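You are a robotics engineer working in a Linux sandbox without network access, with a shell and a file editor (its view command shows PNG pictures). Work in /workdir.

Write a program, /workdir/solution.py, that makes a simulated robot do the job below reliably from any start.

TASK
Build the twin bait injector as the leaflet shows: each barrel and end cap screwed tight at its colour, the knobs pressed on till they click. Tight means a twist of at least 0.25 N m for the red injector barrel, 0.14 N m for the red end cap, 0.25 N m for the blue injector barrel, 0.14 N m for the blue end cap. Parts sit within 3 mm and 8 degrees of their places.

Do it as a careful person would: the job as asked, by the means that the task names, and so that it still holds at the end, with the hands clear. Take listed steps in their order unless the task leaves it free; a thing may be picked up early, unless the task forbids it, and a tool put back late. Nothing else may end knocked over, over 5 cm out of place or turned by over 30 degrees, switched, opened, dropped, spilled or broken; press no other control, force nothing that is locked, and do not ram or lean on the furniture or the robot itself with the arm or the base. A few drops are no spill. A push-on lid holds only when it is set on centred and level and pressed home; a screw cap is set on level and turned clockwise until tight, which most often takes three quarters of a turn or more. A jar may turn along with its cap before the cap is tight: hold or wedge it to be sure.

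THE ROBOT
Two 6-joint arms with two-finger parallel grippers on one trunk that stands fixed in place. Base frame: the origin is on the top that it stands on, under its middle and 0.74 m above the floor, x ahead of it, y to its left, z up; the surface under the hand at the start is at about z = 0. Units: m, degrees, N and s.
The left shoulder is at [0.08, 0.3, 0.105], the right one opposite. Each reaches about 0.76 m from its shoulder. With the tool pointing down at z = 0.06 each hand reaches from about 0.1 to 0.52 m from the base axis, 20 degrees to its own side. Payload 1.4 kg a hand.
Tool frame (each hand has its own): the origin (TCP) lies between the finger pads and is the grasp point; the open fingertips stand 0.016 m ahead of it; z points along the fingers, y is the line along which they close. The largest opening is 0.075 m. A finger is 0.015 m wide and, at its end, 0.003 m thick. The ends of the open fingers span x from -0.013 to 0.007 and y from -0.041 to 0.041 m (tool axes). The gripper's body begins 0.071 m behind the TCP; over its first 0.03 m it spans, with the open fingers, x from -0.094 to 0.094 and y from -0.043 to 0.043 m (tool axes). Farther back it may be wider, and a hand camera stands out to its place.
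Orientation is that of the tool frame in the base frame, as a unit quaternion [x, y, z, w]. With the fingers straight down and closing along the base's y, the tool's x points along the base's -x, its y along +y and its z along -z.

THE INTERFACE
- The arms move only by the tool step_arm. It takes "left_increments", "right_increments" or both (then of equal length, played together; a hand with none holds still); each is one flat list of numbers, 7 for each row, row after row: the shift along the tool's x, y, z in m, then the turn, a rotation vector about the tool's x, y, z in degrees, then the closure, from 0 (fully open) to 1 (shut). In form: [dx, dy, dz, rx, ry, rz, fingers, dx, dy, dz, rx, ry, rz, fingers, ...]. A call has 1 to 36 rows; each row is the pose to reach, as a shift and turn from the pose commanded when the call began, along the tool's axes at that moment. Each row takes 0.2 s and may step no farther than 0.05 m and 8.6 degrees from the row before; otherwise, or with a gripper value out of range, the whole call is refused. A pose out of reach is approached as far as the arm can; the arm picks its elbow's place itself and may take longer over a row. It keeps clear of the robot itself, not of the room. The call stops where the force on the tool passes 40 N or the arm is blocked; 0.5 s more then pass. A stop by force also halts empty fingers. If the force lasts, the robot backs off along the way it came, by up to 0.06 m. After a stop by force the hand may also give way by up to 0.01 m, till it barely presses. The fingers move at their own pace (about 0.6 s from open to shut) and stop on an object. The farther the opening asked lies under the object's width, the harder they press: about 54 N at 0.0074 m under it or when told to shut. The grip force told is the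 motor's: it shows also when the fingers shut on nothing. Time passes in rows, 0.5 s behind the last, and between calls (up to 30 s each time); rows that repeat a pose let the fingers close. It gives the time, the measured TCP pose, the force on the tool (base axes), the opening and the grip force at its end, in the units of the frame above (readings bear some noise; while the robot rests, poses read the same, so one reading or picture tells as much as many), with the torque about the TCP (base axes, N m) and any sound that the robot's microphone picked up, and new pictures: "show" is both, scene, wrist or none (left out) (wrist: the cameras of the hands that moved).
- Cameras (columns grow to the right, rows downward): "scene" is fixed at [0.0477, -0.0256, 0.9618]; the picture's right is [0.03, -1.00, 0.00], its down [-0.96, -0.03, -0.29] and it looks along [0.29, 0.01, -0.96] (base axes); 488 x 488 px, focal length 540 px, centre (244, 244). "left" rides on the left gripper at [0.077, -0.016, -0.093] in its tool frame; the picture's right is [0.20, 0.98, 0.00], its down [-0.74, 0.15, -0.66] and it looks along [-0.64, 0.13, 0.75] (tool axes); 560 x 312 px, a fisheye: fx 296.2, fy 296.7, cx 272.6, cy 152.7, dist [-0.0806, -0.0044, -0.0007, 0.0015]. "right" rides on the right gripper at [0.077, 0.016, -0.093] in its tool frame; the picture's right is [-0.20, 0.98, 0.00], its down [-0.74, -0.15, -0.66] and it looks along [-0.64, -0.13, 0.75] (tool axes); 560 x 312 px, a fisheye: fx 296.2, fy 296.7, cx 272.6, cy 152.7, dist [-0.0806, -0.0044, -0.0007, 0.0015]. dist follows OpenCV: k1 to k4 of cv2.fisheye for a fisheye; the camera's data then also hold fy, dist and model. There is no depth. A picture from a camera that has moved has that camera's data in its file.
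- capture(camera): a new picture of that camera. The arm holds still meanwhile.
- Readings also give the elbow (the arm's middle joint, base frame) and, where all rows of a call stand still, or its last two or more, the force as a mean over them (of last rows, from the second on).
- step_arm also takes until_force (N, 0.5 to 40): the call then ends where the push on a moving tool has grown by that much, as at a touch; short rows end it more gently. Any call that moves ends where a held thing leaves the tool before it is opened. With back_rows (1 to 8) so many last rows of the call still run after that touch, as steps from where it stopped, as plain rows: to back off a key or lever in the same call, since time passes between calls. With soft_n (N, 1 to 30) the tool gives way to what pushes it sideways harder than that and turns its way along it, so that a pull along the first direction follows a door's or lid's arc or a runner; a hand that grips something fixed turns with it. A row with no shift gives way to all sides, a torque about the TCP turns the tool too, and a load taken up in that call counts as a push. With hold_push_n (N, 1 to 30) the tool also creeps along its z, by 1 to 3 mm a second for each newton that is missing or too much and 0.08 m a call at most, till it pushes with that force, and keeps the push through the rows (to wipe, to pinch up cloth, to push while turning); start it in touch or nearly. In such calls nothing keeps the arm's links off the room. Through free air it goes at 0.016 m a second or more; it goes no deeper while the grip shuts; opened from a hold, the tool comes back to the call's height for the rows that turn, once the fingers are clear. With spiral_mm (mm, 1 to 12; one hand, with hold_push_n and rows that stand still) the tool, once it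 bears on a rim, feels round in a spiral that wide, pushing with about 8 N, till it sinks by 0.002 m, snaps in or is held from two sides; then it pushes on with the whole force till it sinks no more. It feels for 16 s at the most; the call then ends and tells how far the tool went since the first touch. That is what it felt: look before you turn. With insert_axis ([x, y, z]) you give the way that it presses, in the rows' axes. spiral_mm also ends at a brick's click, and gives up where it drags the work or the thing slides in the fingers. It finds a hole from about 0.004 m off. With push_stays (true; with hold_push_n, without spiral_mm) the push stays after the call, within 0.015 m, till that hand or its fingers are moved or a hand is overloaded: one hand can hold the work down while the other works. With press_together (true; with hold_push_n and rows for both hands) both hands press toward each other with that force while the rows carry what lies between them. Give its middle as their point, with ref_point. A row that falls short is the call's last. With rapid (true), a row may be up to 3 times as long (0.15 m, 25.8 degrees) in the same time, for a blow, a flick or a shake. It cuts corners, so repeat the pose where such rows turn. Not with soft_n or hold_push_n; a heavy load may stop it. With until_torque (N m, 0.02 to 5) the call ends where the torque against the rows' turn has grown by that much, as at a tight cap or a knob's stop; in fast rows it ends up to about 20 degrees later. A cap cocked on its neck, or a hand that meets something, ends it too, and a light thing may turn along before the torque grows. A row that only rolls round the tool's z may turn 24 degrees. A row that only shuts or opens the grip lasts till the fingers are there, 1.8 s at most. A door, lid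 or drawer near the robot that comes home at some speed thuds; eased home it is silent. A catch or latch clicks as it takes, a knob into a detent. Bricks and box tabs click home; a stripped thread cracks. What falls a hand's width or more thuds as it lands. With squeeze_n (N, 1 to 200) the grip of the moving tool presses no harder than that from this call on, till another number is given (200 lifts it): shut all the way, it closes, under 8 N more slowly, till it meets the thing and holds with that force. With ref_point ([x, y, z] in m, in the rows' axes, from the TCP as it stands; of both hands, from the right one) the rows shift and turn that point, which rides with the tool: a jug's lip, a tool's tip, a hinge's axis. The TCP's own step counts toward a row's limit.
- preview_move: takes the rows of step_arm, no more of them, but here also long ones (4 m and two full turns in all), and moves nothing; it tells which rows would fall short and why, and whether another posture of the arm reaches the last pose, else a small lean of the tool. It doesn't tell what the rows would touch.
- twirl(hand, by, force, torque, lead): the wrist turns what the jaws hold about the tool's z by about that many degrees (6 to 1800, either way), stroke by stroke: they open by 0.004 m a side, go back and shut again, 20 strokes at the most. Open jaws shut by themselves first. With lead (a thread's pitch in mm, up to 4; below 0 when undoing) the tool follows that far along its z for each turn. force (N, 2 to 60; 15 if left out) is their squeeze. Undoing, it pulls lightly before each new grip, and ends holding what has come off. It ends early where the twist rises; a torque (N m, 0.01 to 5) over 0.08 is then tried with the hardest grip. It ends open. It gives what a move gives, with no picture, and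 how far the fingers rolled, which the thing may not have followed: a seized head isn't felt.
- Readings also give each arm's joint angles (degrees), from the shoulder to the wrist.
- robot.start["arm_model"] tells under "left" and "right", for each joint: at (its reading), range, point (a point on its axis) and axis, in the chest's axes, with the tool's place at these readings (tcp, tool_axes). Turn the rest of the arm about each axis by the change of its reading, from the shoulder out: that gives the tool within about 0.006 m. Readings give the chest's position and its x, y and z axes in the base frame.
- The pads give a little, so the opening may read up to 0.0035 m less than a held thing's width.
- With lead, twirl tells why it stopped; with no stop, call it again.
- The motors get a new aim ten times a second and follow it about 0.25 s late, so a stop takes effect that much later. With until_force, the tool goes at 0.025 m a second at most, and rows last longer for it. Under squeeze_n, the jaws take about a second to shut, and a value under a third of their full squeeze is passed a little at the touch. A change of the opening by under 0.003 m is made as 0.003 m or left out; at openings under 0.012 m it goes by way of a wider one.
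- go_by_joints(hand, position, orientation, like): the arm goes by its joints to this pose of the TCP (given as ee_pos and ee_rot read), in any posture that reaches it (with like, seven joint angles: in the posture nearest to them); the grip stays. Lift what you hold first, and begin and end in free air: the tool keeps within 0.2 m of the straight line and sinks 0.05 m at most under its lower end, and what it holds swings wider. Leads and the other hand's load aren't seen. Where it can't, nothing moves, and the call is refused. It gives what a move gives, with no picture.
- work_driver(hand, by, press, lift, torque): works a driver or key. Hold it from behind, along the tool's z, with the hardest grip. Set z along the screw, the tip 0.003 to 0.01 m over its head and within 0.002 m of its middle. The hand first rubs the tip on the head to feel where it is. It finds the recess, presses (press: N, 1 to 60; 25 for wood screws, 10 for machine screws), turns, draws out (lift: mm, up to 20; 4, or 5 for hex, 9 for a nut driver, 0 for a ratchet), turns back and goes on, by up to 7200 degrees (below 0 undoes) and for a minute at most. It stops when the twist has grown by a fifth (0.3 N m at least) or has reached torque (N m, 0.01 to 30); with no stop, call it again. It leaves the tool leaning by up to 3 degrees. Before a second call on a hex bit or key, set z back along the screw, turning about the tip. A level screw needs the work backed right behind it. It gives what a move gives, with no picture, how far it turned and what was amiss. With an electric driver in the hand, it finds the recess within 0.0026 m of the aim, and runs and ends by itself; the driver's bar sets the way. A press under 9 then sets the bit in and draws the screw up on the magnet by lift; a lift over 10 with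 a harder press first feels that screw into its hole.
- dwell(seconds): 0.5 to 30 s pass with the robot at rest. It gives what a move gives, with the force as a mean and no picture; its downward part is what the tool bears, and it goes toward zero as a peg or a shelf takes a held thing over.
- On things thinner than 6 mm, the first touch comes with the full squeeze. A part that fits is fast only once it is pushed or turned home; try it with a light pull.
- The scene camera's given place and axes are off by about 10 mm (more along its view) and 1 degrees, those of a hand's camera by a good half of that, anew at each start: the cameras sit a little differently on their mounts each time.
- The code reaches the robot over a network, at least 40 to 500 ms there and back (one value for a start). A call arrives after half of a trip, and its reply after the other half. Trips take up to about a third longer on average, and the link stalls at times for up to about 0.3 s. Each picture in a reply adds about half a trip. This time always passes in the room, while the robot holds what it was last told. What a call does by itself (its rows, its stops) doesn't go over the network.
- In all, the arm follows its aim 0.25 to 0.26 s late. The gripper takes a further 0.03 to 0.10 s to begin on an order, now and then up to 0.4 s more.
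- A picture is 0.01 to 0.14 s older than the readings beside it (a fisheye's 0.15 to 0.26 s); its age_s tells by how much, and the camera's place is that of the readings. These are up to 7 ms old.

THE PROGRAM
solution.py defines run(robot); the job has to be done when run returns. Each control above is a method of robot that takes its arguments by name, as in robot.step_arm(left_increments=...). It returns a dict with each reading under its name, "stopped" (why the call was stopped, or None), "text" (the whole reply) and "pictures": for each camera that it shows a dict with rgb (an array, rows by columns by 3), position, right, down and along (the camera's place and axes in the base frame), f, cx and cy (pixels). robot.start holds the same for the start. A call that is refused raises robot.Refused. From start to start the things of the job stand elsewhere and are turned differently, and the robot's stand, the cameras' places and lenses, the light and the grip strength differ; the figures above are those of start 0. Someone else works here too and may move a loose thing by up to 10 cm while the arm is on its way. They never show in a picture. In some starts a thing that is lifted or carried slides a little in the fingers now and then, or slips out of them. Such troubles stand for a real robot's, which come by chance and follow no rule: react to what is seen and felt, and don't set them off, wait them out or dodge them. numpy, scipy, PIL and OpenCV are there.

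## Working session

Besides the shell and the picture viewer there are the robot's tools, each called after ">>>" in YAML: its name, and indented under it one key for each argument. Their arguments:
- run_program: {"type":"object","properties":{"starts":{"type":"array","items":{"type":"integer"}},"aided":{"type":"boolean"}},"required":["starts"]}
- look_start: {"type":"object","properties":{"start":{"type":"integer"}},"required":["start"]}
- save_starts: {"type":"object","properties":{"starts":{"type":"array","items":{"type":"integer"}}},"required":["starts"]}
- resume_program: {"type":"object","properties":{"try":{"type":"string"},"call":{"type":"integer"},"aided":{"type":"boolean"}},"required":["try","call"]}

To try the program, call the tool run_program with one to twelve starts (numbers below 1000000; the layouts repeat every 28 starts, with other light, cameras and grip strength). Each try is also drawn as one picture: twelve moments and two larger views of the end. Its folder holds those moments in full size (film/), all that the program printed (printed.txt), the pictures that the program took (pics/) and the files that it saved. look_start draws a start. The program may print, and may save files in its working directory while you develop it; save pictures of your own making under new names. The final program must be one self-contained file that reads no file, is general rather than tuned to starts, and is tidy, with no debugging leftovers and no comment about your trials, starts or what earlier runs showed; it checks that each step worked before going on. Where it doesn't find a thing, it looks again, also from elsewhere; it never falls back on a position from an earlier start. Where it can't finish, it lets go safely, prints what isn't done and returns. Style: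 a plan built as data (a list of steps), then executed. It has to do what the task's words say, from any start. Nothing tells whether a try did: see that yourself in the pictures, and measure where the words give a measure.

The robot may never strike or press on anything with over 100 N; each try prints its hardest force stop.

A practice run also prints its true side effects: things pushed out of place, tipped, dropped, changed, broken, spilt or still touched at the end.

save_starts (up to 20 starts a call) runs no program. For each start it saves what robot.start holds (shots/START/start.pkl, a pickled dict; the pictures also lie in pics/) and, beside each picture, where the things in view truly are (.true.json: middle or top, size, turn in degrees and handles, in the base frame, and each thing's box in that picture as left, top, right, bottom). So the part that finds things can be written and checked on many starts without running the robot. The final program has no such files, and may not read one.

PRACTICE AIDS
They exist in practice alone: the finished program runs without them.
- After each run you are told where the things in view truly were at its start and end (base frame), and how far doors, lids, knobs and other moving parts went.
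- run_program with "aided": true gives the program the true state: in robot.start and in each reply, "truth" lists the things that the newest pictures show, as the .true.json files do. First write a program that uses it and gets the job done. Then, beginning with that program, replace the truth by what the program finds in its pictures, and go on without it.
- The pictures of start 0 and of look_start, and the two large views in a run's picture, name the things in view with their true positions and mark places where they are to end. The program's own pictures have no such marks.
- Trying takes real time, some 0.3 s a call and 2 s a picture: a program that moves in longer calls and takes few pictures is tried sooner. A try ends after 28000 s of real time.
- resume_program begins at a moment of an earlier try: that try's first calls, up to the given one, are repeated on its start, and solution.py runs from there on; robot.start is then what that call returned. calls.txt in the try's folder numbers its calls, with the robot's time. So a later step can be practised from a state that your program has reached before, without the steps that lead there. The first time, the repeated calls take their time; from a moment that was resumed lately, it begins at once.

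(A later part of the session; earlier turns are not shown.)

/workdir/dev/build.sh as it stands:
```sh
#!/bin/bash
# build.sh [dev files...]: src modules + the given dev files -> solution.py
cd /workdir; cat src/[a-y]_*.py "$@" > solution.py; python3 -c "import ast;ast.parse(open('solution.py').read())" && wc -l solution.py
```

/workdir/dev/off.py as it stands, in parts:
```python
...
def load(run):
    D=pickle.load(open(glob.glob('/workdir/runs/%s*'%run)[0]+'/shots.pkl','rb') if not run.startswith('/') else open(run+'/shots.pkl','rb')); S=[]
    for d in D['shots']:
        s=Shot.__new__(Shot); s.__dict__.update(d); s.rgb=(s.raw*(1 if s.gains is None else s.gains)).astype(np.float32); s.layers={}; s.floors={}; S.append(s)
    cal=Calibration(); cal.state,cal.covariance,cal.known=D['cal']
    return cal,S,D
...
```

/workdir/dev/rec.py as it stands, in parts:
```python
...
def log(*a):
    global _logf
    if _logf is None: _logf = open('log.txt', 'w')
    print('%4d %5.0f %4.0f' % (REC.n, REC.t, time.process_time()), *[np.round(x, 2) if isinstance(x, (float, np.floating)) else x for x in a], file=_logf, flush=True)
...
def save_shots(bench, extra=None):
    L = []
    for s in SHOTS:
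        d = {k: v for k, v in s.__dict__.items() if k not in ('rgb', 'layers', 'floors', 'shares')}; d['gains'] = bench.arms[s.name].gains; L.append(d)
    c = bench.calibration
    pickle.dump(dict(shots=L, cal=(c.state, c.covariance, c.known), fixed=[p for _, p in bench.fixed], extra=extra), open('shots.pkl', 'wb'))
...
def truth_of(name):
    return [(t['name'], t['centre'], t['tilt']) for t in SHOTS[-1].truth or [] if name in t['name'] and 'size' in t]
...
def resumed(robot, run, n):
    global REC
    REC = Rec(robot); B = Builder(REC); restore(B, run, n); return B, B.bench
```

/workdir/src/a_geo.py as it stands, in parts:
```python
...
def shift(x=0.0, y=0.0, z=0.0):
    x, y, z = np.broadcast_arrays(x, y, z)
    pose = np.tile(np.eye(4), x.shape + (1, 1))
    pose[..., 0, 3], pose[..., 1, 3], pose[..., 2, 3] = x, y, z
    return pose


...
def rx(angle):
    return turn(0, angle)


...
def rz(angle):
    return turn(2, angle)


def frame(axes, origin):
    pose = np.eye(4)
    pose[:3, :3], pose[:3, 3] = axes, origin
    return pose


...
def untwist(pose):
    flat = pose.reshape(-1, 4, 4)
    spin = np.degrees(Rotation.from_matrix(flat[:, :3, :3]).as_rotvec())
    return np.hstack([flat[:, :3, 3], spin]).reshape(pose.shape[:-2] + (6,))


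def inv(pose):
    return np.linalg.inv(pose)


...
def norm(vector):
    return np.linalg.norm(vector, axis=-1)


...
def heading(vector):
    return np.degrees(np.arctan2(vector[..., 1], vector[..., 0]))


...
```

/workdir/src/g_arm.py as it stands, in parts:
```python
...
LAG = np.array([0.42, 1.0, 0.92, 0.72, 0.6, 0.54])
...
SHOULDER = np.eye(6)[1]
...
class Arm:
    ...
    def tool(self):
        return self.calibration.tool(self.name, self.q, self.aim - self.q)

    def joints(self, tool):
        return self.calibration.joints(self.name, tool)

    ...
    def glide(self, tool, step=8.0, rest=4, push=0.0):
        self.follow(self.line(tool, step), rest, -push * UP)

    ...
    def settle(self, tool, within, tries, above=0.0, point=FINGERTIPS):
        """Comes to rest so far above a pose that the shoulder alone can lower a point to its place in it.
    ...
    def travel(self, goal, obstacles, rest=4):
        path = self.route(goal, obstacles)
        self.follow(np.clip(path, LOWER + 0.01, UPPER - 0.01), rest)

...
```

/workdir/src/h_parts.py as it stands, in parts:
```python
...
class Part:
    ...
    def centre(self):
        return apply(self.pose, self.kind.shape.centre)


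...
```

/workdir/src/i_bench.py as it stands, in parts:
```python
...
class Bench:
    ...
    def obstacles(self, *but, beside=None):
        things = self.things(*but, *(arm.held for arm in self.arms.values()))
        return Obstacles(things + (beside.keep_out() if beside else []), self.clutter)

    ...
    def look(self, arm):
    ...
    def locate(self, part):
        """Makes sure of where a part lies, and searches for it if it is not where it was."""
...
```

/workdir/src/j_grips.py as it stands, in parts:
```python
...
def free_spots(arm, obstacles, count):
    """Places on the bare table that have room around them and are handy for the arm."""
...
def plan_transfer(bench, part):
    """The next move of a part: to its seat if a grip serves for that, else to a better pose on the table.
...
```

```bash
cd /workdir; cat src/i_bench.py; cat runs/024_start24/log.txt; cat runs/025_start24/log.txt; cat runs/018_start24/log.txt | tail -60
```

```text
# ---------------------------------------------------------------- what is known of the bench

PARK = np.array([20, 0, 85, 60, 0, 0.0])
SURVEY = np.array([[40, 5, 88, 70, -35, 110], [30, -25, 110, 85, -35, 110], [15, -10, 100, 70, -35, 110],
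                   [-8, 5, 88, 85, -20, 45], [-22, 5, 88, 85, -20, 45], [-30, -10, 100, 85, 0, 0],
                   [-30, 5, 88, 85, 35, -110], [-10, 5, 88, 85, 35, -110], [5, -18, 105, 85, 35, -110],
                   [10, -10, 100, 85, 0, 0]], float)
LEANS = [(0, 0)] + [(lean, way) for lean in (20, 40) for way in range(0, 360, 45)]
VIEW_TURNS = np.array([rz(way) @ ry(lean) @ rz(roll) @ DOWN for lean, way in LEANS for roll in range(0, 360, 15)])


def mirrored(q, side):
    return q * [side, 1, 1, 1, side, side]


class Bench:
    """The arms, and what their cameras have shown of the things on the table."""

    def __init__(self, robot):
        self.calibration = Calibration()
        self.arms = {name: Arm(robot, name, self.calibration) for name in SIDES}
        self.parts = parts_list()
        self.fixed, self.clutter = [(MAST, np.eye(4))], np.zeros(EXTENT, np.float32)
        self.overview = []

    @property
    def block(self):
        return self.calibration.landmark("block")

    def loose(self, *but):
        return [(part.kind.shape, part.pose) for part in self.parts.values() if part.pose is not None and part not in but]

    def things(self, *but):
        landmarks = [(LANDMARKS[name], self.calibration.landmark(name)) for name in sorted(self.calibration.known)
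                     if name not in but]
        return self.fixed + landmarks + self.loose(*but)

    def other(self, arm):
        return next(other for other in self.arms.values() if other is not arm)

    def obstacles(self, *but, beside=None):
        things = self.things(*but, *(arm.held for arm in self.arms.values()))
        return Obstacles(things + (beside.keep_out() if beside else []), self.clutter)

    def ground(self):
        """What loose parts can rest on."""
        slabs = [(SLAB, self.calibration.landmark(f"{name} board")) for name in SIDES]
        return Obstacles(slabs + [(BLOCK, self.block)], 0 * self.clutter, widened=False)

    def wake(self):
        """Raises the hands and learns how each camera sits, from the fingers seen against the wall."""
        for arm in self.arms.values():
            arm.follow(arm.paced([arm.q, arm.q - [0, 10, 0, 0, 0, 0], np.array([arm.q[0], *PARK[1:]])]), rest=0)
            arm.aim = mirrored(PARK, arm.side)
            arm.retrack()
            for swing in (0, -12, 12, -25):
                arm.follow(arm.paced([arm.q, mirrored(PARK + [swing, 0, 0, 0, 0, 0], arm.side)]))
                if self.calibration.fit_fingers(arm.picture()) > 0.6:
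                    break

    def sweep(self, arm):
        shots = []
        for q in mirrored(SURVEY, arm.side):
            arm.follow(arm.paced([arm.q, q]))
            shots.append(arm.picture())
        arm.follow(arm.paced([arm.q, mirrored(PARK, arm.side)]), rest=0)
        if arm.gains is None:
            casts = [cast for cast in map(table_cast, (shot.rgb for shot in shots)) if cast is not None]
            arm.gains = np.median(casts, 0) if casts else np.ones(3)
            for shot in shots:
                shot.rgb *= arm.gains
        for shot in shots:
            shot.settle(*self.calibration.place(shot, self.calibration.state))
        return shots

    def find_landmarks(self, names, shots):
        """Finds these landmarks anew; a place whose edges do not fit is passed over for the next best."""
        calibration, others = self.calibration, self.fixed + self.loose()
        for shot in shots:
            shot.ignore()
        allowed = {name: Obstacles(self.fixed, 0 * self.clutter).height(GRID, 16) == 0 for name in names}
        state, covariance = calibration.state.copy(), calibration.covariance.copy()
        for _ in range(4):
            calibration.state, calibration.covariance = state.copy(), covariance.copy()
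            for name in names:
                found = (seek_block(shots, allowed[name]) if name == "block"
                         else seek_board(shots, allowed[name], SIDES[name.split()[0]]))
                calibration.set_landmark(name, *found[1:], (12, 12, 5))
            shares = calibration.update(shots, others)
            doubtful = [name for name in names if sum(shares.get((shot, name), 0) > 0.6 for shot in shots) < 2]
            if not doubtful:
                return
            for name in doubtful:
                allowed[name] &= norm(GRID - calibration.landmark(name)[:2, 3]) > 30
        calibration.state, calibration.covariance = state, covariance
        calibration.known -= set(names)
        raise Failure(f"the {doubtful[0]} was not found")

    def survey(self):
        """Looks over the whole table and finds the landmarks."""
        self.overview = [shot for arm in self.arms.values() for shot in self.sweep(arm)]
        self.understand(self.overview)

    def resurvey(self):
        for arm in self.arms.values():
            self.park(arm)
        self.overview = [shot for arm in self.arms.values() for shot in self.sweep(arm)]
        self.calibration.update(self.overview, self.loose())

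    def understand(self, shots):
        self.find_landmarks(["left board", "right board"], shots)
        self.fixed = [(MAST, np.eye(4)), (LEAFLET, seek_leaflet(shots))]
        self.find_landmarks(["block"], shots)
        for part in sorted(self.parts.values(), key=lambda part: part.home is None):
            if part.home is not None:
                part.pose = self.calibration.landmark(f"{part.side} board") @ part.home
            if not self.confirm(part, shots):
                self.seek(part, shots)
        for kind in ("insert", "knob"):
            left, right = (self.parts[f"{kind} at {colour}"] for colour in ("red", "blue"))
            lefts = [0 if part.pose is None else part.pose[1, 3] for part in (left, right)]
            if lefts[0] < lefts[1]:
                left.pose, right.pose = right.pose, left.pose
        for shot in shots:
            shot.ignore()
        self.clutter = seek_clutter(shots, self.things())

    def lookalikes(self, part):
        """What else has the part's colour, and the leaflet, which has them all."""
        family = {"black": "dark", "grey": "pale"}
        things = self.things(part) + [(mark, self.block) for mark in BLOCK_MARKS]
        things += [(shape, self.calibration.landmark(f"{name} board")) for name, shape in SOCKETS.items()]
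        wanted = family.get(part.kind.shape.colour, part.kind.shape.colour)
        return self.fixed + [(shape, pose) for shape, pose in things if family.get(shape.colour, shape.colour) == wanted]

    def confirm(self, part, shots, sigma=(2, 2, 1, 1, 1, 2), reaches=(3, 3, 2, 1.5)):
        """Whether the shots show the part about where it is thought to be; its pose is refined if so."""
        if part.pose is None:
            return False
        for shot in shots:
            shot.ignore()
        shots = shots_of(part.centre, shots, 5) if len(shots) > 1 else shots
        pose, share = fit_pose(part.kind.shape, part.pose, shots, self.things(part), sigma, reaches)
        part.score = share
        if share > 0.4:
            part.pose = pose
        return share > 0.4

    def seek(self, part, shots, wrong=()):
        """Searches the shots for a part; its pose is None if it is not found."""
        for shot in shots:
            shot.ignore(self.lookalikes(part))
        allowed = (GRID[..., 0] > 90) & (GRID[..., 0] < 660) & (np.abs(GRID[..., 1]) < 620)
        for place in wrong:
            allowed &= norm(GRID - place[:2]) > 10
        score, pose = seek_part(part.kind, shots, self.things(part), self.ground(), allowed)
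        part.score = score
        part.pose = pose if score > 0.25 else None
        return part.pose is not None

    def look(self, arm):
        shot = arm.picture()
        if arm.held:
            arm.held.pose = arm.tool @ arm.grip
        shot.shares = self.calibration.update([shot], self.loose() + self.other(arm).hand())
        log("  look", {name: round(float(share), 2) for (_, name), share in shot.shares.items()}, self.calibration.state[self.calibration.index["block"]])
        for part in self.parts.values():
            if part.fitted is not None:
                part.pose = self.block @ part.fitted
        if arm.held:
            arm.held.pose = shot.tool @ arm.grip
        shot.ignore()
        return shot

    def arms_for(self, point):
        """The arms that may work at a point, the nearer one first."""
        return sorted((arm for arm in self.arms.values() if point[1] * arm.side > -170), key=lambda arm: -point[1] * arm.side)

    def park(self, arm):
        goal = mirrored(PARK, arm.side)
        if np.abs(arm.aim - goal).max() > 3:
            arm.travel(goal, self.obstacles(beside=self.other(arm)), rest=0)

    def use(self, arm):
        """Gets the other arm out of this one's way."""
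        self.park(self.other(arm))
        return arm

    def inspect(self, part):
        """Looks at a part from several sides until its pose is beyond doubt; gives the shots."""
        kind, shots, place = part.kind, [], part.centre
        arm = self.use(self.arms_for(place)[0])
        for slant in (50, 50, 20, 55, 40):
            shots.append(self.view(arm, place, 120 + kind.shape.radius, shots, [part], slant))
            shots[-1].ignore(self.lookalikes(part))
            if len(shots) > 1:
                fits = identify(kind, place, shots[-4:], self.things(part), self.ground())
                merit, pose = fits[0]
                rival = max([other for other, odd in fits if angle_between(odd[:3, 2], pose[:3, 2]) > 25], default=0)
                log("inspect", part.name, len(shots), merit, rival, pose[:3, 3], angle_between(pose[:3, 2], UP), heading(pose[:3, 2]))
                if merit > 0.62 - 0.03 * len(shots) and merit - rival > 0.21 - 0.035 * len(shots):
                    part.pose = kind.levelled(pose)
                    return shots
                if merit < 0.25:
                    break
                place = apply(pose, kind.shape.centre)
        part.pose = None
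        return shots

    def locate(self, part):
        """Makes sure of where a part lies, and searches for it if it is not where it was."""
        shots, wrong = [], []
        for _ in range(5):
            if part.pose is None and not (shots and self.seek(part, shots, wrong)):
                self.resurvey()
                shots = []
                if not self.seek(part, self.overview, wrong[1:]):
                    continue
            wrong.append(part.centre)
            shots = self.inspect(part)
            if part.pose is not None:
                return
        raise Failure(f"the {part.name} was not found")

    def view(self, arm, point, distance, earlier=(), but=(), slant=40):
        """Takes a picture of a point from about this distance, and from another side than earlier shots."""
        mount, obstacles = self.calibration.mount(arm.name)[:3, 3], self.obstacles(beside=self.other(arm))
        ray = unit([0, 0, 60] - mount)
        distances = np.repeat(distance * np.array([1, 1.2, 1.5, 1.9]), len(VIEW_TURNS))
        tools = np.tile(VIEW_TURNS, (4, 1, 1))
        tools[:, :3, 3] = point - np.einsum("nij,nj->ni", tools[:, :3, :3], mount + ray * distances[:, None])
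        q, sights = arm.joints(tools), -tools[:, :3, :3] @ ray
        merit = -distances / 30 - np.abs(q - arm.q).max(1) / 60 - np.abs(angle_between(sights, UP) - slant) / 12
        if earlier:
            merit += np.min([np.minimum(angle_between(sights, shot.camera[:3, 3] - point), 65) for shot in earlier], 0) / 10
        if self.other(arm).held:
            merit -= 6 * np.abs(sights @ self.other(arm).tool[:3, 1]) ** 2
        order = np.flatnonzero(joint_room(q) > 4)
        order = order[np.argsort(-merit[order])]
        spots = point + 6 * np.vstack([np.eye(3), -np.eye(3)[:2]])
        screens = [(shape, inv(pose)) for shape, pose in self.things(*but) + self.other(arm).hand()]
        for batch in np.array_split(order, len(order) // 40 + 1):
            for k in batch[arm.room(q[batch], arm.cloud(), obstacles, 12) >= 11] if len(batch) else ():
                eye = apply(tools[k], mount)
                if not any(shape.hides(apply(back, spots), apply(back, eye), start=0.06).sum() > 1 for shape, back in screens):
                    try:
                        arm.travel(q[k], obstacles)
                    except NoWay:
                        continue
                    return self.look(arm)
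        raise Failure("no free view")
 125   302    2   look {'block': 0.98, 'left board': 0.98} [224.29  25.41 -90.05]
 127   308    2   look {'left board': 0.97} [224.28  25.38 -90.04]
 127   308    2 inspect ring at red 2 0.83 0 [269.89 301.43  21.39] 0.29 36.02
 129   314    3   look {'left board': 1.0} [224.28  25.38 -90.04]
 131   319    3   settle [ 0.97  0.39 -0.48] [ 0.09 -0.07 -0.36  0.11 -0.   -0.  ]
 132   322    3   settle [ 1.1   0.49 -0.38] [ 0.09 -0.13 -0.33  0.17 -0.   -0.  ]
 133   325    3   settle [0.61 0.75 1.06] [ 0.09 -0.12 -0.23  0.12 -0.   -0.  ]
 134   328    3   settle [-0.21  0.37 -0.18] [ 0.04 -0.19 -0.19  0.07  0.02  0.06]
 137   332    4   look {'left board': 1.0} [224.28  25.38 -90.04]
 137   332    4 grip 35.3 6.5 [ 0.23  0.35 -1.49] [-3.6, 0.8, 0.4] ([0.274, 0.302, 0.023], 0)
 139   335    4   look {'left board': 1.0} [224.28  25.39 -90.03]
 139   335    4 up 35.3 6.6 [-0.85  0.52 -3.79] [-0.3, -0.1, -0.7] ([0.275, 0.302, 0.024], 0)
 141   337    4   look {'left board': 1.0} [224.29  25.39 -90.03]
 141   337    4 up 35.3 6.0 [-1.33  0.25 -5.26] [1.6, -0.7, 0.5] ([0.275, 0.302, 0.024], 2)
 143   340    4   look {'left board': 1.0} [224.3   25.38 -90.03]
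 143   340    4 up 22.0 2.3 [-2.05  0.84 -8.04] [1.5, -1.3, 0.2] ([0.274, 0.302, 0.026], 1)
 145   342    4   look {'left board': 1.0} [224.31  25.38 -90.04]
 145   342    4 up 22.0 2.2 [-2.63  0.66 -9.88] [1.6, -0.4, 0.0] ([0.275, 0.302, 0.028], 1)
 147   344    4   look {'left board': 1.0} [224.32  25.37 -90.04]
 147   344    4 up 22.0 2.2 [ -3.41   0.51 -11.75] [1.6, 0.9, -0.5] ([0.276, 0.302, 0.03], 1)
 125   302    2   look {'block': 0.91, 'left board': 0.98} [224.3   25.4  -90.06]
 127   308    3   look {'left board': 0.98} [224.28  25.38 -90.05]
 127   308    3 inspect ring at red 2 0.81 0 [269.85 301.5   21.5 ] 0.17 62.02
 129   313    4   look {'left board': 1.0} [224.29  25.38 -90.05]
 131   319    4   settle [ 0.13  0.56 -0.69] [ 0.1  -0.09 -0.38  0.05 -0.02  0.05]
 133   321    4   look {'left board': 1.0} [224.29  25.37 -90.05]
 133   321    4 grip 35.7 0.4 [-1.15  0.53  2.08] ([0.274, 0.302, 0.024], 2)
 134   323    4 up 35.0 8.4 [-2.1   0.57 -0.29]
 135   325    4 up 35.3 6.3 [-2.97  0.42 -2.31]
 136   327    4 up 35.0 9.2 [-3.51  0.44 -4.47]
 137   328    4 up 35.0 4.1 [-4.16  0.63 -6.59]
 138   330    4    STOP  stopped in row 3 (left hand): the held thing left the tool; the 
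 138   330    4 up 19.4 0.0 [-4.94 -0.85 -9.28]
 139   332    4 up 5.3 59.6 [ -5.52  -1.86 -11.48]
 140   333    4 up 6.1 5.8 [ -6.29  -1.73 -13.88]
 141   334    4 up 6.1 6.2 [ -7.    -1.73 -16.16]
 142   334    4   look {'left board': 0.93} [224.3   25.38 -90.05]
 142   334    4 lifted 6.1 6.2 [ -6.96  -1.73 -16.06] ([0.281, 0.315, 0.037], 13)
 142   334    4 CHECKPOINT 142 ring lifted
 144   336    4   look {'left board': 0.98} [224.3   25.39 -90.05]
 144   336    4 open 25 25.1 0.0 [ -6.97  -1.75 -16.26] ([0.281, 0.324, 0.037], 12)
 146   338    4   look {'left board': 0.98} [224.3   25.4  -90.05]
 146   338    4 open 28.1 28.1 0.0 [ -6.96  -1.76 -16.3 ] ([0.281, 0.325, 0.037], 12)
 148   339    4   look {'left board': 0.93} [224.3   25.41 -90.05]
 148   339    4 open 31.2 31.2 0.1 [ -7.03  -1.77 -16.28] ([0.282, 0.324, 0.02], 22)
 150   341    4   look {'left board': 0.92} [224.3   25.41 -90.05]
 150   341    4 open 34.3 33.8 0.2 [ -7.02  -1.78 -16.32] ([0.282, 0.324, 0.02], 22)
 152   344    5   look {'left board': 0.97} [224.3   25.4  -90.05]
 152   344    5 moved 33.8 0.0 [  1.62  -0.73 -48.94] ([0.282, 0.324, 0.02], 22)
 154   347    5   look {'left board': 0.93} [224.3   25.4  -90.05]
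 154   347    5 moved 33.8 0.2 [-29.07 -30.44 -49.03] ([0.282, 0.324, 0.02], 22)
 155   351    5   settle [ 0.06 -0.38  0.57] [ 0.19 -0.07 -0.34  0.02 -0.11 -0.01]
 156   354    5   settle [0.82 0.03 0.68] [ 0.22 -0.07 -0.34  0.02 -0.17 -0.01]
 157   354    5   look {'left board': 0.95} [224.29  25.4  -90.05]
 157   354    5 moved 33.8 0.2 [-29.85 -31.15 -50.7 ] ([0.282, 0.324, 0.02], 22)
  92   225   23   look {'block': 0.88} [223.78  25.34 -90.15]
  94   230   23   look {'right board': 0.98} [223.81  25.35 -90.15]
  94   230   24 inspect insert at blue 2 0.76 0.42 [ 306.06 -147.37    0.18] 1.72 176.01
  94   230   24 plan insert at blue right 1.72 True [223.73  -8.89  40.  ] [  0.5   0.   26.    0.  180.    0. ]
  96   236   24   look {'block': 0.88, 'right board': 1.0} [223.84  25.66 -90.08]
  96   236   25 take insert at blue 0.9 [-0.  0.  0.] [-0.22  0.01  0.25]
  98   241   25   settle [-1.63 -0.68 -0.84] [ 0.12 -0.06 -0.04 -0.09 -0.09  0.08]
  99   245   25   settle [-1.18 -0.84 -0.86] [ 0.12 -0.05 -0.15 -0.09 -0.09  0.08]
 100   248   25   settle [-0.07 -0.95 -0.33] [ 0.12 -0.06 -0.17 -0.07 -0.09  0.08]
 101   250   25   gripped 16.7 17.8 [ 0.39  0.    0.33  0.   -0.06  0.  ]
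 105   257   25   look {'block': 0.95, 'left board': 1.0} [224.01  25.72 -90.06]
 107   262   25   look {'block': 0.88, 'left board': 1.0} [224.02  25.6  -90.08]
 107   262   25   held 0.76 [ 0.41  0.28  0.59  0.08  0.62 -0.  ]
 109   267   25   settle [-0.66 -0.32 -0.42] [ 0.15 -0.04 -0.25 -0.04 -0.1   0.02]
 110   267   25   look {'block': 0.92, 'left board': 1.0} [224.12  25.62 -90.06]
 111   267   25   look {'block': 0.85, 'left board': 1.0} [224.13  25.57 -90.07]
 111   267   26   held 0.86 [ 0.53  0.18  0.28  0.06 -0.24 -0.01]
 112   271   26   settle [ 0.22  0.57 -0.38] [ 0.12  0.01 -0.35  0.07 -0.12  0.02]
 113   274   26   settle [-0.73  0.28 -0.41] [ 0.13  0.01 -0.35  0.07 -0.15  0.09]
 114   277   26   settle [-1.13  0.04 -0.05] [ 0.13  0.09 -0.46  0.09 -0.15  0.09]
 115   280   26   settle [ 0.39 -0.22  0.3 ] [ 0.13  0.03 -0.36  0.02 -0.15  0.09]
 116   282   26   dipped -5.9 [ 0.04  0.21  0.02  0.33  1.04 -0.38]
 117   284   26   lowered -1.18 [ 0.61  0.04  0.    0.16  0.27 -0.16]
 120   289   26   look {'block': 0.95, 'left board': 1.0} [224.29  25.47 -90.03]
 121   289   26   look {'block': 0.86, 'left board': 1.0} [224.28  25.39 -90.05]
 121   289   26 check insert at blue 0.71 [-0.06 -0.24  0.37 -0.48 -0.63 -0.01]
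 122   294   26 CHECKPOINT 122 insert at blue
 125   302   27   look {'block': 0.86, 'left board': 0.96} [224.31  25.41 -90.04]
 127   308   27   look {'left board': 1.0} [224.31  25.39 -90.03]
 127   308   27 inspect ring at red 2 0.83 0 [269.97 301.44  21.23] 0.35 51.92
 127   308   27 plan ring at red left 2.21 True [224.33  59.64  38.2 ] [  0.5   0.   13.    0.  180.    0. ]
 129   313   28   look {'left board': 1.0} [224.31  25.38 -90.03]
 129   313   28 take ring at red 0.8 [-0.  0.  0.] [ 0.6   0.03 -0.45]
 131   318   28   settle [ 0.5   0.36 -0.46] [ 0.1  -0.19 -0.27 -0.02  0.01  0.07]
 132   321   28   gripped 35.3 36 [-0.31  0.    0.45  0.   -0.18  0.  ]
 133   323   28 Traceback (most recent call last):
  File "solution.py", line 2042, in run
    B.fit(n); checkpoint(B, n)
    ~~~~~^^^
  File "solution.py", line 1975, in fit
    transfer = self.fetch(name)
  File "solution.py", line 1968, in fetch
    self.take(part, transfer)
    ~~~~~~~~~^^^^^^^^^^^^^^^^
  File "solution.py", line 1858, in take
    arm.rise(arm.tool[2, 3] + 35, step=6)
    ~~~~~~~~^^^^^^^^^^^^^^^^^^^^^^^^^^^^^
  File "solution.py", line 1057, in rise
    self.follow(path[np.cumprod(joint_room(path) > 0) > 0], rest)
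    ~~~~~~~~~~~^^^^^^^^^^^^^^^^^^^^^^^^^^^^^^^^^^^^^^^^^^^^^^^^^^
  File "solution.py", line 995, in follow
    self.play(aims + aims[-1:] * rest)
    ~~~~~~~~~^^^^^^^^^^^^^^^^^^^^^^^^^
  File "solution.py", line 2031, in _pl
    q0, a0, t0 = self.q.copy(), self.aim.copy(), REC.t; _play(self, aims, **o)
                                                        ~~~~~^^^^^^^^^^^^^^^^^
  File "solution.py", line 961, in play
    raise Failure(f"the {self.name} arm was stopped: {self.reply['stopped']}")
<run_path>.Failure: the left arm was stopped: stopped in row 6 (left hand): the held thing left the tool; the commanded pose is now the measured one
```

View /workdir/start0/pics/000_scene.png

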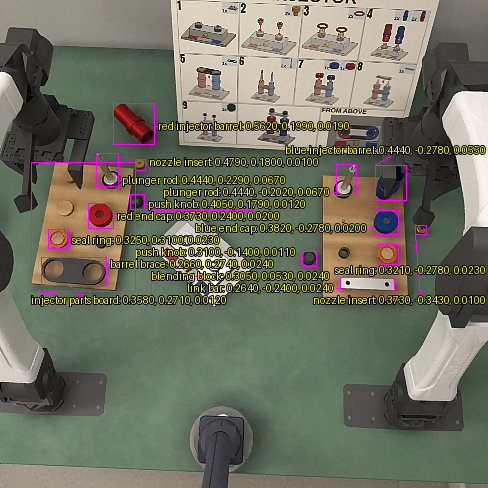

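```bash
cd /workdir; python3 - <<'E'
import json,glob
f=sorted(glob.glob('shots/24/*.true.json')+glob.glob('shots/24/pics/*.true.json'))
print(f[:2])
d=json.load(open([x for x in f if 'scene' in x][0]))
for t in (d if isinstance(d,list) else d.get('things',d)):
    print({k:v for k,v in t.items() if k!='box'})
E
cat > dev/e13.py <<'E'
def run(robot):
    B, b = resumed(robot, '018_start24', 122)
    def T(f, *x, **k):
        try: f(*x, **k); return True
        except Failure as e: log('   STOP', str(e)[25:90])
    try:
      for name, variants in (('ring at red', (34.5, 33, 30)), ('ring at blue', (33, 35, 28))):
        p = b.parts[name]; b.locate(p); t = plan_transfer(b, p); a = t.arm; tool = t.start @ inv(t.grip); a.opening = t.opening
        def ring(): return min(truth_of('ring'), key=lambda r: norm(np.array(r[1][:2]) * 1000 - p.centre[:2]))[1:]
        def L(*x): r = a.reply; b.look(a); log(*x, a.width, r[a.name + '_grasp_force'], untwist(inv(tool) @ a.tool)[:3], ring())
        a.travel(a.joints(shift(z=35) @ tool), b.obstacles()); b.look(a)
        for op in variants:
            a.glide(shift(z=6) @ tool, rest=0)
            a.settle(shift(z=-4) @ tool, .8, 4); T(a.jaws, 39, 200); T(a.jaws, op); L('grip', op)
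            for k in range(8):
                T(a.glide, shift(z=-2 + 2 * k) @ tool, step=1); L('up')
            T(a.glide, shift(z=30) @ tool, step=3); L('high')
            if ring()[0][2] > 0.035:
                T(a.glide, shift(30, -30, 50) @ tool); L('moved'); T(a.settle, shift(30, -30, 50) @ tool, .1, 2); L('moved')
                break
            if norm(np.array(ring()[0]) * 1000 - p.centre) > 9: break
            T(a.jaws, 50)
        T(a.rise, 120)
    except Exception: log(traceback.format_exc())
    save_shots(b)
E
dev/build.sh dev/rec.py dev/e13.py
```

```text
['shots/24/pics/000_left.true.json', 'shots/24/pics/000_right.true.json']
{'name': 'blending block', 'centre': [0.288, 0.044, 0.024], 'size': [0.16, 0.1, 0.048], 'yaw': -152.0, 'tilt': 0, 'foot_top_z': [0.0, 0.048]}
{'name': 'nozzle insert', 'centre': [0.24, 0.371, 0.01], 'size': [0.018, 0.018, 0.019], 'yaw': -84.0, 'tilt': 0, 'foot_top_z': [0.0, 0.019]}
{'name': 'seal ring', 'centre': [0.274, 0.301, 0.023], 'size': [0.036, 0.036, 0.004], 'yaw': -90.0, 'tilt': 0, 'foot_top_z': [0.021, 0.025]}
{'name': 'plunger rod', 'centre': [0.397, 0.225, 0.067], 'size': [0.025, 0.025, 0.11], 'yaw': -90.0, 'tilt': 0, 'foot_top_z': [0.012, 0.122]}
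{'name': 'barrel brace', 'centre': [0.217, 0.264, 0.024], 'size': [0.112, 0.044, 0.008], 'yaw': -90.0, 'tilt': 0, 'foot_top_z': [0.02, 0.028]}
{'name': 'nozzle insert', 'centre': [0.31, -0.145, 0.01], 'size': [0.018, 0.018, 0.019], 'yaw': 46.0, 'tilt': 0, 'foot_top_z': [0.0, 0.019]}
{'name': 'seal ring', 'centre': [0.236, -0.294, 0.023], 'size': [0.036, 0.036, 0.004], 'yaw': -86.0, 'tilt': 0, 'foot_top_z': [0.021, 0.025]}
{'name': 'plunger rod', 'centre': [0.354, -0.21, 0.067], 'size': [0.025, 0.025, 0.11], 'yaw': -86.0, 'tilt': 0, 'foot_top_z': [0.012, 0.122]}
{'name': 'link bar', 'centre': [0.177, -0.259, 0.024], 'size': [0.092, 0.02, 0.008], 'yaw': -86.0, 'tilt': 0, 'foot_top_z': [0.02, 0.028]}
{'name': 'red injector barrel', 'centre': [0.397, 0.301, 0.055], 'size': [0.039, 0.039, 0.085], 'yaw': -90.0, 'tilt': 0, 'foot_top_z': [0.012, 0.097]}
{'name': 'red end cap', 'centre': [0.313, 0.367, 0.008], 'size': [0.042, 0.042, 0.016], 'yaw': 126.0, 'tilt': 0, 'foot_top_z': [0.0, 0.016]}
{'name': 'push knob', 'centre': [0.342, 0.266, 0.023], 'size': [0.024, 0.024, 0.021], 'yaw': 98.0, 'tilt': 0, 'foot_top_z': [0.012, 0.033]}
{'name': 'blue injector barrel', 'centre': [0.38, -0.304, 0.031], 'size': [0.039, 0.039, 0.085], 'yaw': -167.0, 'tilt': 96, 'foot_top_z': [0.006, 0.056]}
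{'name': 'blue end cap', 'centre': [0.312, -0.34, 0.015], 'size': [0.042, 0.042, 0.016], 'yaw': -160.0, 'tilt': 22, 'foot_top_z': [-0.002, 0.033]}
{'name': 'push knob', 'centre': [0.249, -0.124, 0.012], 'size': [0.024, 0.024, 0.021], 'yaw': 174.0, 'tilt': 90, 'foot_top_z': [-0.002, 0.026]}
{'name': 'injector parts board', 'centre': [0.309, 0.263, 0.012], 'size': [0.15, 0.235, 0.024], 'yaw': -90.0, 'tilt': 0, 'foot_top_z': [0.0, 0.024]}
2069 solution.py
```

>>> resume_program:
  try: "018_start24"
  call: 122
  aided: true

```text
start 24: the program ran to its end; ended at 577 s after 170 calls; force stops 0; side effects: none; picture: runs/026_start24/film.png
truly, at the start (base frame, m): blending block middle [0.288, 0.044, 0.024], turned -152.0 degrees; nozzle insert middle [0.24, 0.371, 0.01], turned -84.0 degrees; seal ring middle [0.274, 0.301, 0.023], turned -90.0 degrees; plunger rod middle [0.397, 0.225, 0.067], turned -90.0 degrees; barrel brace middle [0.217, 0.264, 0.024], turned -90.0 degrees; nozzle insert middle [0.31, -0.145, 0.01], turned 46.0 degrees; seal ring middle [0.236, -0.294, 0.023], turned -86.0 degrees; plunger rod middle [0.354, -0.21, 0.067], turned -86.0 degrees; link bar middle [0.177, -0.259, 0.024], turned -86.0 degrees; red injector barrel middle [0.397, 0.301, 0.055], turned -90.0 degrees; red end cap middle [0.313, 0.367, 0.008], turned 126.0 degrees; push knob middle [0.342, 0.266, 0.023], turned 98.0 degrees; blue injector barrel middle [0.38, -0.304, 0.031], turned -167.0 degrees; blue end cap middle [0.312, -0.34, 0.015], turned -160.0 degrees; push knob middle [0.249, -0.124, 0.012], turned 174.0 degrees; injector parts board middle [0.309, 0.263, 0.012], turned -90.0 degrees
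truly, at the end (base frame, m): blending block middle [0.229, 0.026, 0.024], turned -90.0 degrees; nozzle insert middle [0.228, 0.061, 0.048], turned 119.0 degrees; seal ring middle [0.534, 0.274, 0.002], turned -84.0 degrees; plunger rod middle [0.44, 0.194, 0.018], turned 165.0 degrees; barrel brace middle [0.253, 0.244, 0.017], turned -94.0 degrees; nozzle insert middle [0.228, -0.007, 0.048], turned 60.0 degrees; seal ring middle [0.24, -0.296, 0.024], turned -96.0 degrees; plunger rod middle [0.352, -0.209, 0.067], turned -84.0 degrees; link bar middle [0.192, -0.259, 0.02], turned -84.0 degrees; red injector barrel middle [0.529, 0.331, 0.019], turned -89.0 degrees; red end cap middle [0.313, 0.367, 0.008], turned 126.0 degrees; push knob middle [0.487, 0.258, 0.012], turned 85.0 degrees; blue end cap middle [0.312, -0.341, 0.015], turned -160.0 degrees; push knob middle [0.249, -0.124, 0.012], turned 174.0 degrees; injector parts board middle [0.269, -0.256, 0.012], turned -84.0 degrees; blue t-shirt middle [0.304, 0.537, 0.03], its own corners (two of the hem, then the upper outer ends) [[0.338, 0.65, 0.003], [0.246, 0.542, 0.002], [0.261, 0.528, 0.014], [0.379, 0.576, 0.001]], the middle of its top edge [0.275, 0.474, 0.005], 19% lying open
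```

```bash
cd /workdir; grep -v "look\|settle" runs/026*/log.txt
```

```text
 127   308    2 inspect ring at red 2 0.82 0 [269.89 301.48  21.43] 0.16 16.03
 134   322    3 grip 34.5 35.0 17.3 [-0.95  0.54  4.68] ([0.274, 0.302, 0.024], 2)
 135   323    3    STOP  stopped in row 1 (left hand): the held thing left the tool; the 
 136   323    3 up 34.6 57.8 [-0.62  0.09  4.61] ([0.274, 0.302, 0.024], 2)
 138   327    3 up 33.8 0.2 [ 0.49  0.26 -0.66] ([0.277, 0.301, 0.024], 4)
 140   329    3 up 35.3 7.1 [-0.39  0.64 -2.05] ([0.277, 0.301, 0.024], 5)
 141   331    3    STOP  stopped in row 4 (left hand): the held thing left the tool; the 
 142   331    3 up 34.2 0.9 [-0.24 -0.33 -4.47] ([0.276, 0.301, 0.025], 5)
 143   333    3    STOP  stopped in row 4 (left hand): the held thing left the tool; the 
 144   333    3 up 35.0 4.4 [ 0.08  0.16 -6.11] ([0.276, 0.301, 0.025], 5)
 145   335    4    STOP  stopped in row 5 (left hand): the held thing left the tool; the 
 146   335    4 up 33.8 0.0 [ 0.58 -0.46 -8.25] ([0.275, 0.301, 0.023], 0)
 148   338    4 up 33.8 0.1 [ 1.13  0.13 -9.67] ([0.275, 0.301, 0.023], 0)
 150   340    4 up 33.8 0.0 [  1.05   0.55 -11.27] ([0.275, 0.301, 0.023], 0)
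 152   344    4 high 33.8 0.3 [  1.    -0.09 -29.11] ([0.275, 0.301, 0.023], 0)
 158   353    4 grip 33 35.0 22.9 [-0.53  0.    4.14] ([0.275, 0.301, 0.024], 1)
 159   355    4    STOP  stopped in row 5 (left hand): the held thing left the tool; the 
 160   355    4 up 32.7 0.6 [ 0.01 -0.48  2.13] ([0.274, 0.301, 0.023], 0)
 162   358    4 up 34.6 18.3 [ 0.97 -0.62  0.91] ([0.272, 0.301, 0.024], 0)
 163   360    4    STOP  stopped in row 4 (left hand): the held thing left the tool; the 
 164   360    4 up 32.3 5.0 [ 1.19 -0.26 -0.92] ([0.272, 0.301, 0.024], 2)
 165   361    4    STOP  stopped in row 4 (left hand): the held thing left the tool; the 
 166   361    4 up 33.1 7.4 [ 0.99 -0.15 -2.55] ([0.273, 0.301, 0.024], 3)
 167   363    4    STOP  stopped in row 4 (left hand): the held thing left the tool; the 
 168   363    4 up 31.9 1.0 [ 1.26 -0.33 -5.03] ([0.273, 0.301, 0.024], 3)
 169   365    4    STOP  stopped in row 4 (left hand): the held thing left the tool; the 
 170   365    5 up 33.1 8.1 [ 1.68 -0.36 -6.16] ([0.272, 0.301, 0.024], 3)
 171   367    5    STOP  stopped in row 4 (left hand): the held thing left the tool; the 
 172   367    5 up 31.9 0.1 [ 1.22 -0.09 -8.39] ([0.273, 0.301, 0.023], 0)
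 174   370    5 up 31.9 0.1 [  1.71  -1.1  -11.66] ([0.273, 0.301, 0.023], 0)
 176   373    5 high 31.9 0.0 [  1.1    0.26 -29.37] ([0.273, 0.301, 0.023], 0)
 182   383    5 grip 30 33.8 52.3 [-0.01 -0.28  4.63] ([0.273, 0.301, 0.023], 0)
 183   385    5    STOP  stopped in row 5 (left hand): the held thing left the tool; the 
 184   385    5 up 29.6 25.8 [-0.4  -0.31  3.54] ([0.252, 0.293, 0.036], 73)
 186   388    5 up 29.6 26.6 [-0.01 -0.44  3.11] ([0.252, 0.293, 0.036], 73)
 188   392    5 up 29.6 26.7 [ 0.04 -0.67  3.07] ([0.252, 0.293, 0.036], 73)
 190   395    5 up 29.6 26.8 [0.27 0.42 2.98] ([0.252, 0.293, 0.036], 73)
 192   399    5 up 29.6 26.0 [ 0.18 -0.26  2.4 ] ([0.252, 0.293, 0.037], 72)
 194   404    6 up 29.6 26.2 [0.23 0.07 1.93] ([0.252, 0.293, 0.037], 73)
 196   408    6 up 29.6 26.1 [-0.02 -0.13  1.76] ([0.252, 0.293, 0.038], 73)
 198   413    6 up 29.6 26.2 [-0.19  0.28 -0.52] ([0.253, 0.293, 0.04], 73)
 200   418    6 high 29.6 26.5 [ -2.78  -0.84 -16.74] ([0.257, 0.292, 0.058], 75)
 202   421    6 moved 29.6 25.4 [-27.72 -25.75 -36.52] ([0.283, 0.264, 0.08], 76)
 205   428    6 moved 29.6 25.8 [-29.82 -27.11 -42.21] ([0.286, 0.263, 0.086], 76)
 211   443    7 inspect ring at blue 2 0.82 0 [ 231.41 -296.42   20.53] 0.56 60.02
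 221   464    8 grip 33 35.0 22.7 [4.63 2.22 3.3 ] ([0.236, -0.292, 0.024], 1)
 222   466    9    STOP : stopped in row 6 (right hand): the held thing left the tool; th
 223   466    9 up 33.1 13.5 [4.   1.93 2.39] ([0.236, -0.293, 0.024], 3)
 224   468    9    STOP : stopped in row 5 (right hand): the held thing left the tool; th
 225   468    9 up 33.1 14.7 [ 2.11 -0.5   1.3 ] ([0.237, -0.294, 0.024], 3)
 226   470    9    STOP : stopped in row 4 (right hand): the held thing left the tool; th
 227   470    9 up 32.3 2.3 [ 2.7  -0.32 -1.51] ([0.237, -0.294, 0.024], 3)
 228   472    9    STOP : stopped in row 5 (right hand): the held thing left the tool; th
 229   472    9 up 33.4 8.3 [ 2.43 -0.24 -2.49] ([0.237, -0.294, 0.024], 3)
 230   474    9    STOP : stopped in row 4 (right hand): the held thing left the tool; th
 231   474    9 up 32.7 3.4 [ 2.36 -0.56 -4.84] ([0.237, -0.294, 0.024], 3)
 232   476    9    STOP : stopped in row 5 (right hand): the held thing left the tool; th
 233   476    9 up 32.7 3.2 [ 1.96 -0.41 -7.04] ([0.238, -0.294, 0.024], 4)
 234   478    9    STOP : stopped in row 5 (right hand): the held thing left the tool; th
 235   478    9 up 31.9 0.1 [ 2.06 -0.27 -9.46] ([0.236, -0.294, 0.023], 0)
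 237   481    9 up 31.9 0.1 [  2.65  -0.44 -10.66] ([0.236, -0.294, 0.023], 0)
 239   484   10 high 31.9 0.0 [  1.97  -0.61 -30.01] ([0.236, -0.294, 0.023], 0)
 248   503   10 grip 35 35.0 0.1 [-1.48 -0.65  3.82] ([0.236, -0.294, 0.023], 0)
 250   506   10 up 35.0 0.1 [-0.51 -0.05  1.48] ([0.236, -0.294, 0.023], 0)
 252   509   10 up 35.0 0.1 [ 0.95 -1.17  0.08] ([0.236, -0.295, 0.023], 0)
 254   511   10 up 35.0 0.0 [ 1.17 -0.83 -2.19] ([0.236, -0.295, 0.023], 0)
 256   514   10 up 35.0 0.1 [ 2.12 -1.   -2.84] ([0.236, -0.295, 0.023], 0)
 258   517   10 up 35.0 0.0 [ 0.64 -1.32 -6.25] ([0.236, -0.295, 0.023], 0)
 260   520   10 up 35.0 0.0 [ 0.95 -0.76 -7.41] ([0.236, -0.295, 0.023], 0)
 262   523   11 up 35.0 0.0 [  0.78  -0.64 -10.25] ([0.236, -0.295, 0.023], 0)
 264   526   11 up 35.0 0.1 [  0.37  -0.72 -12.18] ([0.236, -0.295, 0.023], 0)
 266   530   11 high 35.0 0.1 [  0.6   -0.94 -29.51] ([0.236, -0.295, 0.023], 0)
 272   539   11 grip 28 33.4 54.5 [-0.63 -0.27  3.74] ([0.236, -0.294, 0.024], 1)
 274   542   11 up 29.6 19.4 [ 0.68 -0.1   2.71] ([0.236, -0.294, 0.024], 2)
 276   544   11 up 29.6 19.5 [ 0.7  -0.35  2.54] ([0.236, -0.294, 0.024], 2)
 278   548   11 up 29.6 19.5 [ 0.78 -0.39  2.34] ([0.236, -0.294, 0.025], 2)
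 280   551   11 up 29.6 19.4 [ 0.67 -0.35  2.23] ([0.236, -0.294, 0.025], 2)
 282   555   11 up 29.6 19.0 [ 0.56 -0.48  1.7 ] ([0.236, -0.294, 0.025], 2)
 284   560   12 up 29.6 18.7 [-0.2  -0.82  0.34] ([0.236, -0.295, 0.026], 2)
 286   564   12 up 29.6 18.7 [-0.13 -0.71 -0.33] ([0.237, -0.295, 0.027], 2)
 288   569   12 up 29.6 19.2 [-0.67 -0.92 -2.92] ([0.238, -0.295, 0.029], 1)
 289   573   12    STOP : stopped in row 15 (right hand): the held thing left the tool; t
 290   573   12 high 33.1 0.1 [ -1.5   -0.01 -31.99] ([0.24, -0.296, 0.024], 8)
```

```bash
cd /workdir; tail -5 runs/024_start24/calls.txt | cut -c1-200
cat > dev/e14.py <<'E'
def run(robot):
    B, b = resumed(robot, '018_start24', 122)
    def T(f, *x, **k):
        try: f(*x, **k); return True
        except Failure as e: log('   STOP', str(e)[25:90])
    try:
        p = b.parts['ring at red']; a = b.arms['left']; a.aim = a.q - SHOULDER * LAG; a.opening = 0
        def ring(): return min(truth_of('ring'), key=lambda r: norm(np.array(r[1][:2]) * 1000 - a.tool[:2, 3]))[1:]
        def L(*x): r = a.reply; b.look(a); log(*x, a.width, r[a.name + '_grasp_force'], a.tool[:3, 3], ring())
        L('start'); tool = a.tool; tool = shift(*tool[:3, 3]) @ rz(heading(tool[:3, 0])) @ rx(180)
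        T(a.glide, shift(z=40) @ tool, step=4); L('up')
        spot = free_spots(a, b.obstacles(), 1)[0]; log('spot', spot)
        at = lambda z, dy=0: frame(tool[:3, :3], np.array([*spot, z])) @ shift(y=dy)
        p.pose = None
        T(a.travel, a.joints(at(80)), b.obstacles()); L('over')
        T(a.glide, at(22), step=6); L('low'); T(a.glide, at(16.5), step=2); L('down')
        T(a.jaws, 50); L('open')
        for op in (33, 30, 26):
            T(a.jaws, 39, 200); T(a.jaws, op); L('grip', op)
            T(a.glide, at(22), step=2); L('up'); T(a.glide, at(45), step=5); L('high'); T(a.settle, at(45), .1, 2); L('settled')
            T(a.glide, at(22), step=6); T(a.glide, at(16.5), step=2); T(a.jaws, 50); L('open')
        T(a.jaws, 39); T(a.jaws, 0, 1); L('grip squeeze 1'); T(a.glide, at(22), step=2); L('up'); T(a.glide, at(45), step=5); L('high')
        for op in (a.width + 3.2, a.width + 6.4): T(a.jaws, op); L('opening', op)
        T(a.jaws, 50); T(a.glide, at(16.5), step=4); T(a.jaws, 0, 15); L('grip squeeze 15'); T(a.glide, at(22), step=2); L('up'); T(a.glide, at(45), step=5); L('high')
    except Exception: log(traceback.format_exc())
    save_shots(b)
E
dev/build.sh dev/rec.py dev/e14.py
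```

```text
143 339.8 s capture
144 341.8 s step_arm
145 342.0 s capture
146 344.0 s step_arm
147 344.2 s capture
2070 solution.py
```

>>> resume_program:
  try: "024_start24"
  call: 147
  aided: true

```text
start 24: the program ran to its end; ended at 464 s after 72 calls; force stops 1, the hardest at 40 N; side effects: none; picture: runs/027_start24/film.png
truly, at the start (base frame, m): blending block middle [0.288, 0.044, 0.024], turned -152.0 degrees; nozzle insert middle [0.24, 0.371, 0.01], turned -84.0 degrees; seal ring middle [0.274, 0.301, 0.023], turned -90.0 degrees; plunger rod middle [0.397, 0.225, 0.067], turned -90.0 degrees; barrel brace middle [0.217, 0.264, 0.024], turned -90.0 degrees; nozzle insert middle [0.31, -0.145, 0.01], turned 46.0 degrees; seal ring middle [0.236, -0.294, 0.023], turned -86.0 degrees; plunger rod middle [0.354, -0.21, 0.067], turned -86.0 degrees; link bar middle [0.177, -0.259, 0.024], turned -86.0 degrees; red injector barrel middle [0.397, 0.301, 0.055], turned -90.0 degrees; red end cap middle [0.313, 0.367, 0.008], turned 126.0 degrees; push knob middle [0.342, 0.266, 0.023], turned 98.0 degrees; blue injector barrel middle [0.38, -0.304, 0.031], turned -167.0 degrees; blue end cap middle [0.312, -0.34, 0.015], turned -160.0 degrees; push knob middle [0.249, -0.124, 0.012], turned 174.0 degrees; injector parts board middle [0.309, 0.263, 0.012], turned -90.0 degrees
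truly, at the end (base frame, m): blending block middle [0.23, 0.026, 0.024], turned -91.0 degrees; nozzle insert middle [0.23, 0.06, 0.048], turned 118.0 degrees; seal ring middle [0.357, 0.112, 0.002], turned -56.0 degrees; plunger rod middle [0.397, 0.225, 0.067], turned -90.0 degrees; barrel brace middle [0.217, 0.263, 0.024], turned -90.0 degrees; nozzle insert middle [0.229, -0.007, 0.048], turned 59.0 degrees; seal ring middle [0.236, -0.294, 0.023], turned -86.0 degrees; plunger rod middle [0.354, -0.21, 0.067], turned -86.0 degrees; link bar middle [0.177, -0.259, 0.024], turned -86.0 degrees; red injector barrel middle [0.397, 0.301, 0.055], turned -90.0 degrees; red end cap middle [0.313, 0.367, 0.008], turned 126.0 degrees; push knob middle [0.342, 0.266, 0.023], turned 98.0 degrees; blue injector barrel middle [0.38, -0.304, 0.031], turned -167.0 degrees; blue end cap middle [0.312, -0.34, 0.015], turned -160.0 degrees; push knob middle [0.249, -0.124, 0.012], turned 174.0 degrees; injector parts board middle [0.309, 0.263, 0.012], turned -90.0 degrees
```

```bash
cd /workdir; grep -v "look\|settle \[" runs/027*/log.txt
```

```text
 123   344    2 start 33.8 1.9 [394.58 423.5  225.29] ([0.276, 0.302, 0.03], 1)
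 123   344    2    STOP ch
 124   344    2 up 33.8 1.9 [394.58 423.56 225.36] ([0.276, 0.302, 0.03], 1)
 124   344    2 spot [346. 114.]
 125   348    3    STOP  stopped in row 10 (left hand): the force on the tool passed its 
 126   348    3 over 17.5 7.6 [131.13 108.37  19.6 ] ([0.13, 0.109, 0.004], 2)
 129   359    3 low 18.2 5.6 [349.81 110.99  26.96] ([0.353, 0.111, 0.009], 20)
 131   362    3 down 18.2 5.7 [348.98 111.44  23.6 ] ([0.352, 0.112, 0.006], 15)
 133   364    3 open 50.2 0.1 [348.28 111.61  21.26] ([0.353, 0.112, 0.002], 0)
 136   367    3 grip 33 33.1 0.1 [346.77 112.22  20.02] ([0.354, 0.114, 0.002], 1)
 138   370    3 up 33.1 0.1 [347.99 111.84  24.14] ([0.355, 0.113, 0.002], 0)
 140   373    4 high 33.1 0.1 [347.7  112.34  48.43] ([0.355, 0.113, 0.002], 0)
 143   380    4 settled 33.1 0.0 [348.19 111.63  49.78] ([0.355, 0.113, 0.002], 0)
 147   387    4 open 50.2 0.1 [346.73 114.38  20.01] ([0.354, 0.115, 0.002], 0)
 150   391    4 grip 30 29.6 0.8 [346.78 115.04  19.39] ([0.353, 0.116, 0.002], 0)
 152   394    4 up 29.6 0.1 [349.88 113.52  24.22] ([0.355, 0.115, 0.002], 0)
 154   397    4 high 29.6 0.1 [347.17 114.02  47.33] ([0.355, 0.115, 0.002], 0)
 157   404    4 settled 29.6 0.0 [346.52 112.57  48.37] ([0.355, 0.115, 0.002], 0)
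 161   411    5 open 49.8 0.0 [347.44 113.01  21.32] ([0.355, 0.115, 0.002], 0)
 164   414    5 grip 26 25.8 0.9 [346.04 115.26  20.92] ([0.355, 0.114, 0.002], 0)
 166   417    5 up 25.5 0.0 [349.53 113.03  24.98] ([0.355, 0.113, 0.002], 0)
 168   420    5 high 25.5 0.1 [349.47 113.51  47.77] ([0.355, 0.113, 0.002], 0)
 171   427    5 settled 25.5 0.1 [347.59 112.46  48.04] ([0.355, 0.113, 0.002], 0)
 175   435    5 open 49.8 0.0 [346.58 113.52  20.51] ([0.355, 0.114, 0.002], 0)
 178   438    5 grip squeeze 1 27.0 2.2 [346.21 113.96  19.18] ([0.354, 0.116, 0.002], 0)
 180   441    5 up 5.3 0.0 [349.34 112.35  24.58] ([0.356, 0.115, 0.002], 0)
 182   444    6 high 0.0 18.6 [347.68 113.53  46.8 ] ([0.356, 0.115, 0.002], 0)
 184   446    6 opening 3.2 0.0 34.0 [348.64 113.06  48.97] ([0.356, 0.115, 0.002], 0)
 186   448    6 opening 6.4 6.1 0.0 [348.61 112.68  49.1 ] ([0.356, 0.115, 0.002], 0)
 190   458    6 grip squeeze 15 0.0 1.2 [346.29 119.73  21.02] ([0.357, 0.112, 0.002], 0)
 192   460    6 up 0.0 0.0 [346.22 114.05  23.63] ([0.357, 0.112, 0.002], 0)
 194   464    6 high 0.0 0.0 [348.34 114.25  47.59] ([0.357, 0.112, 0.002], 0)
```

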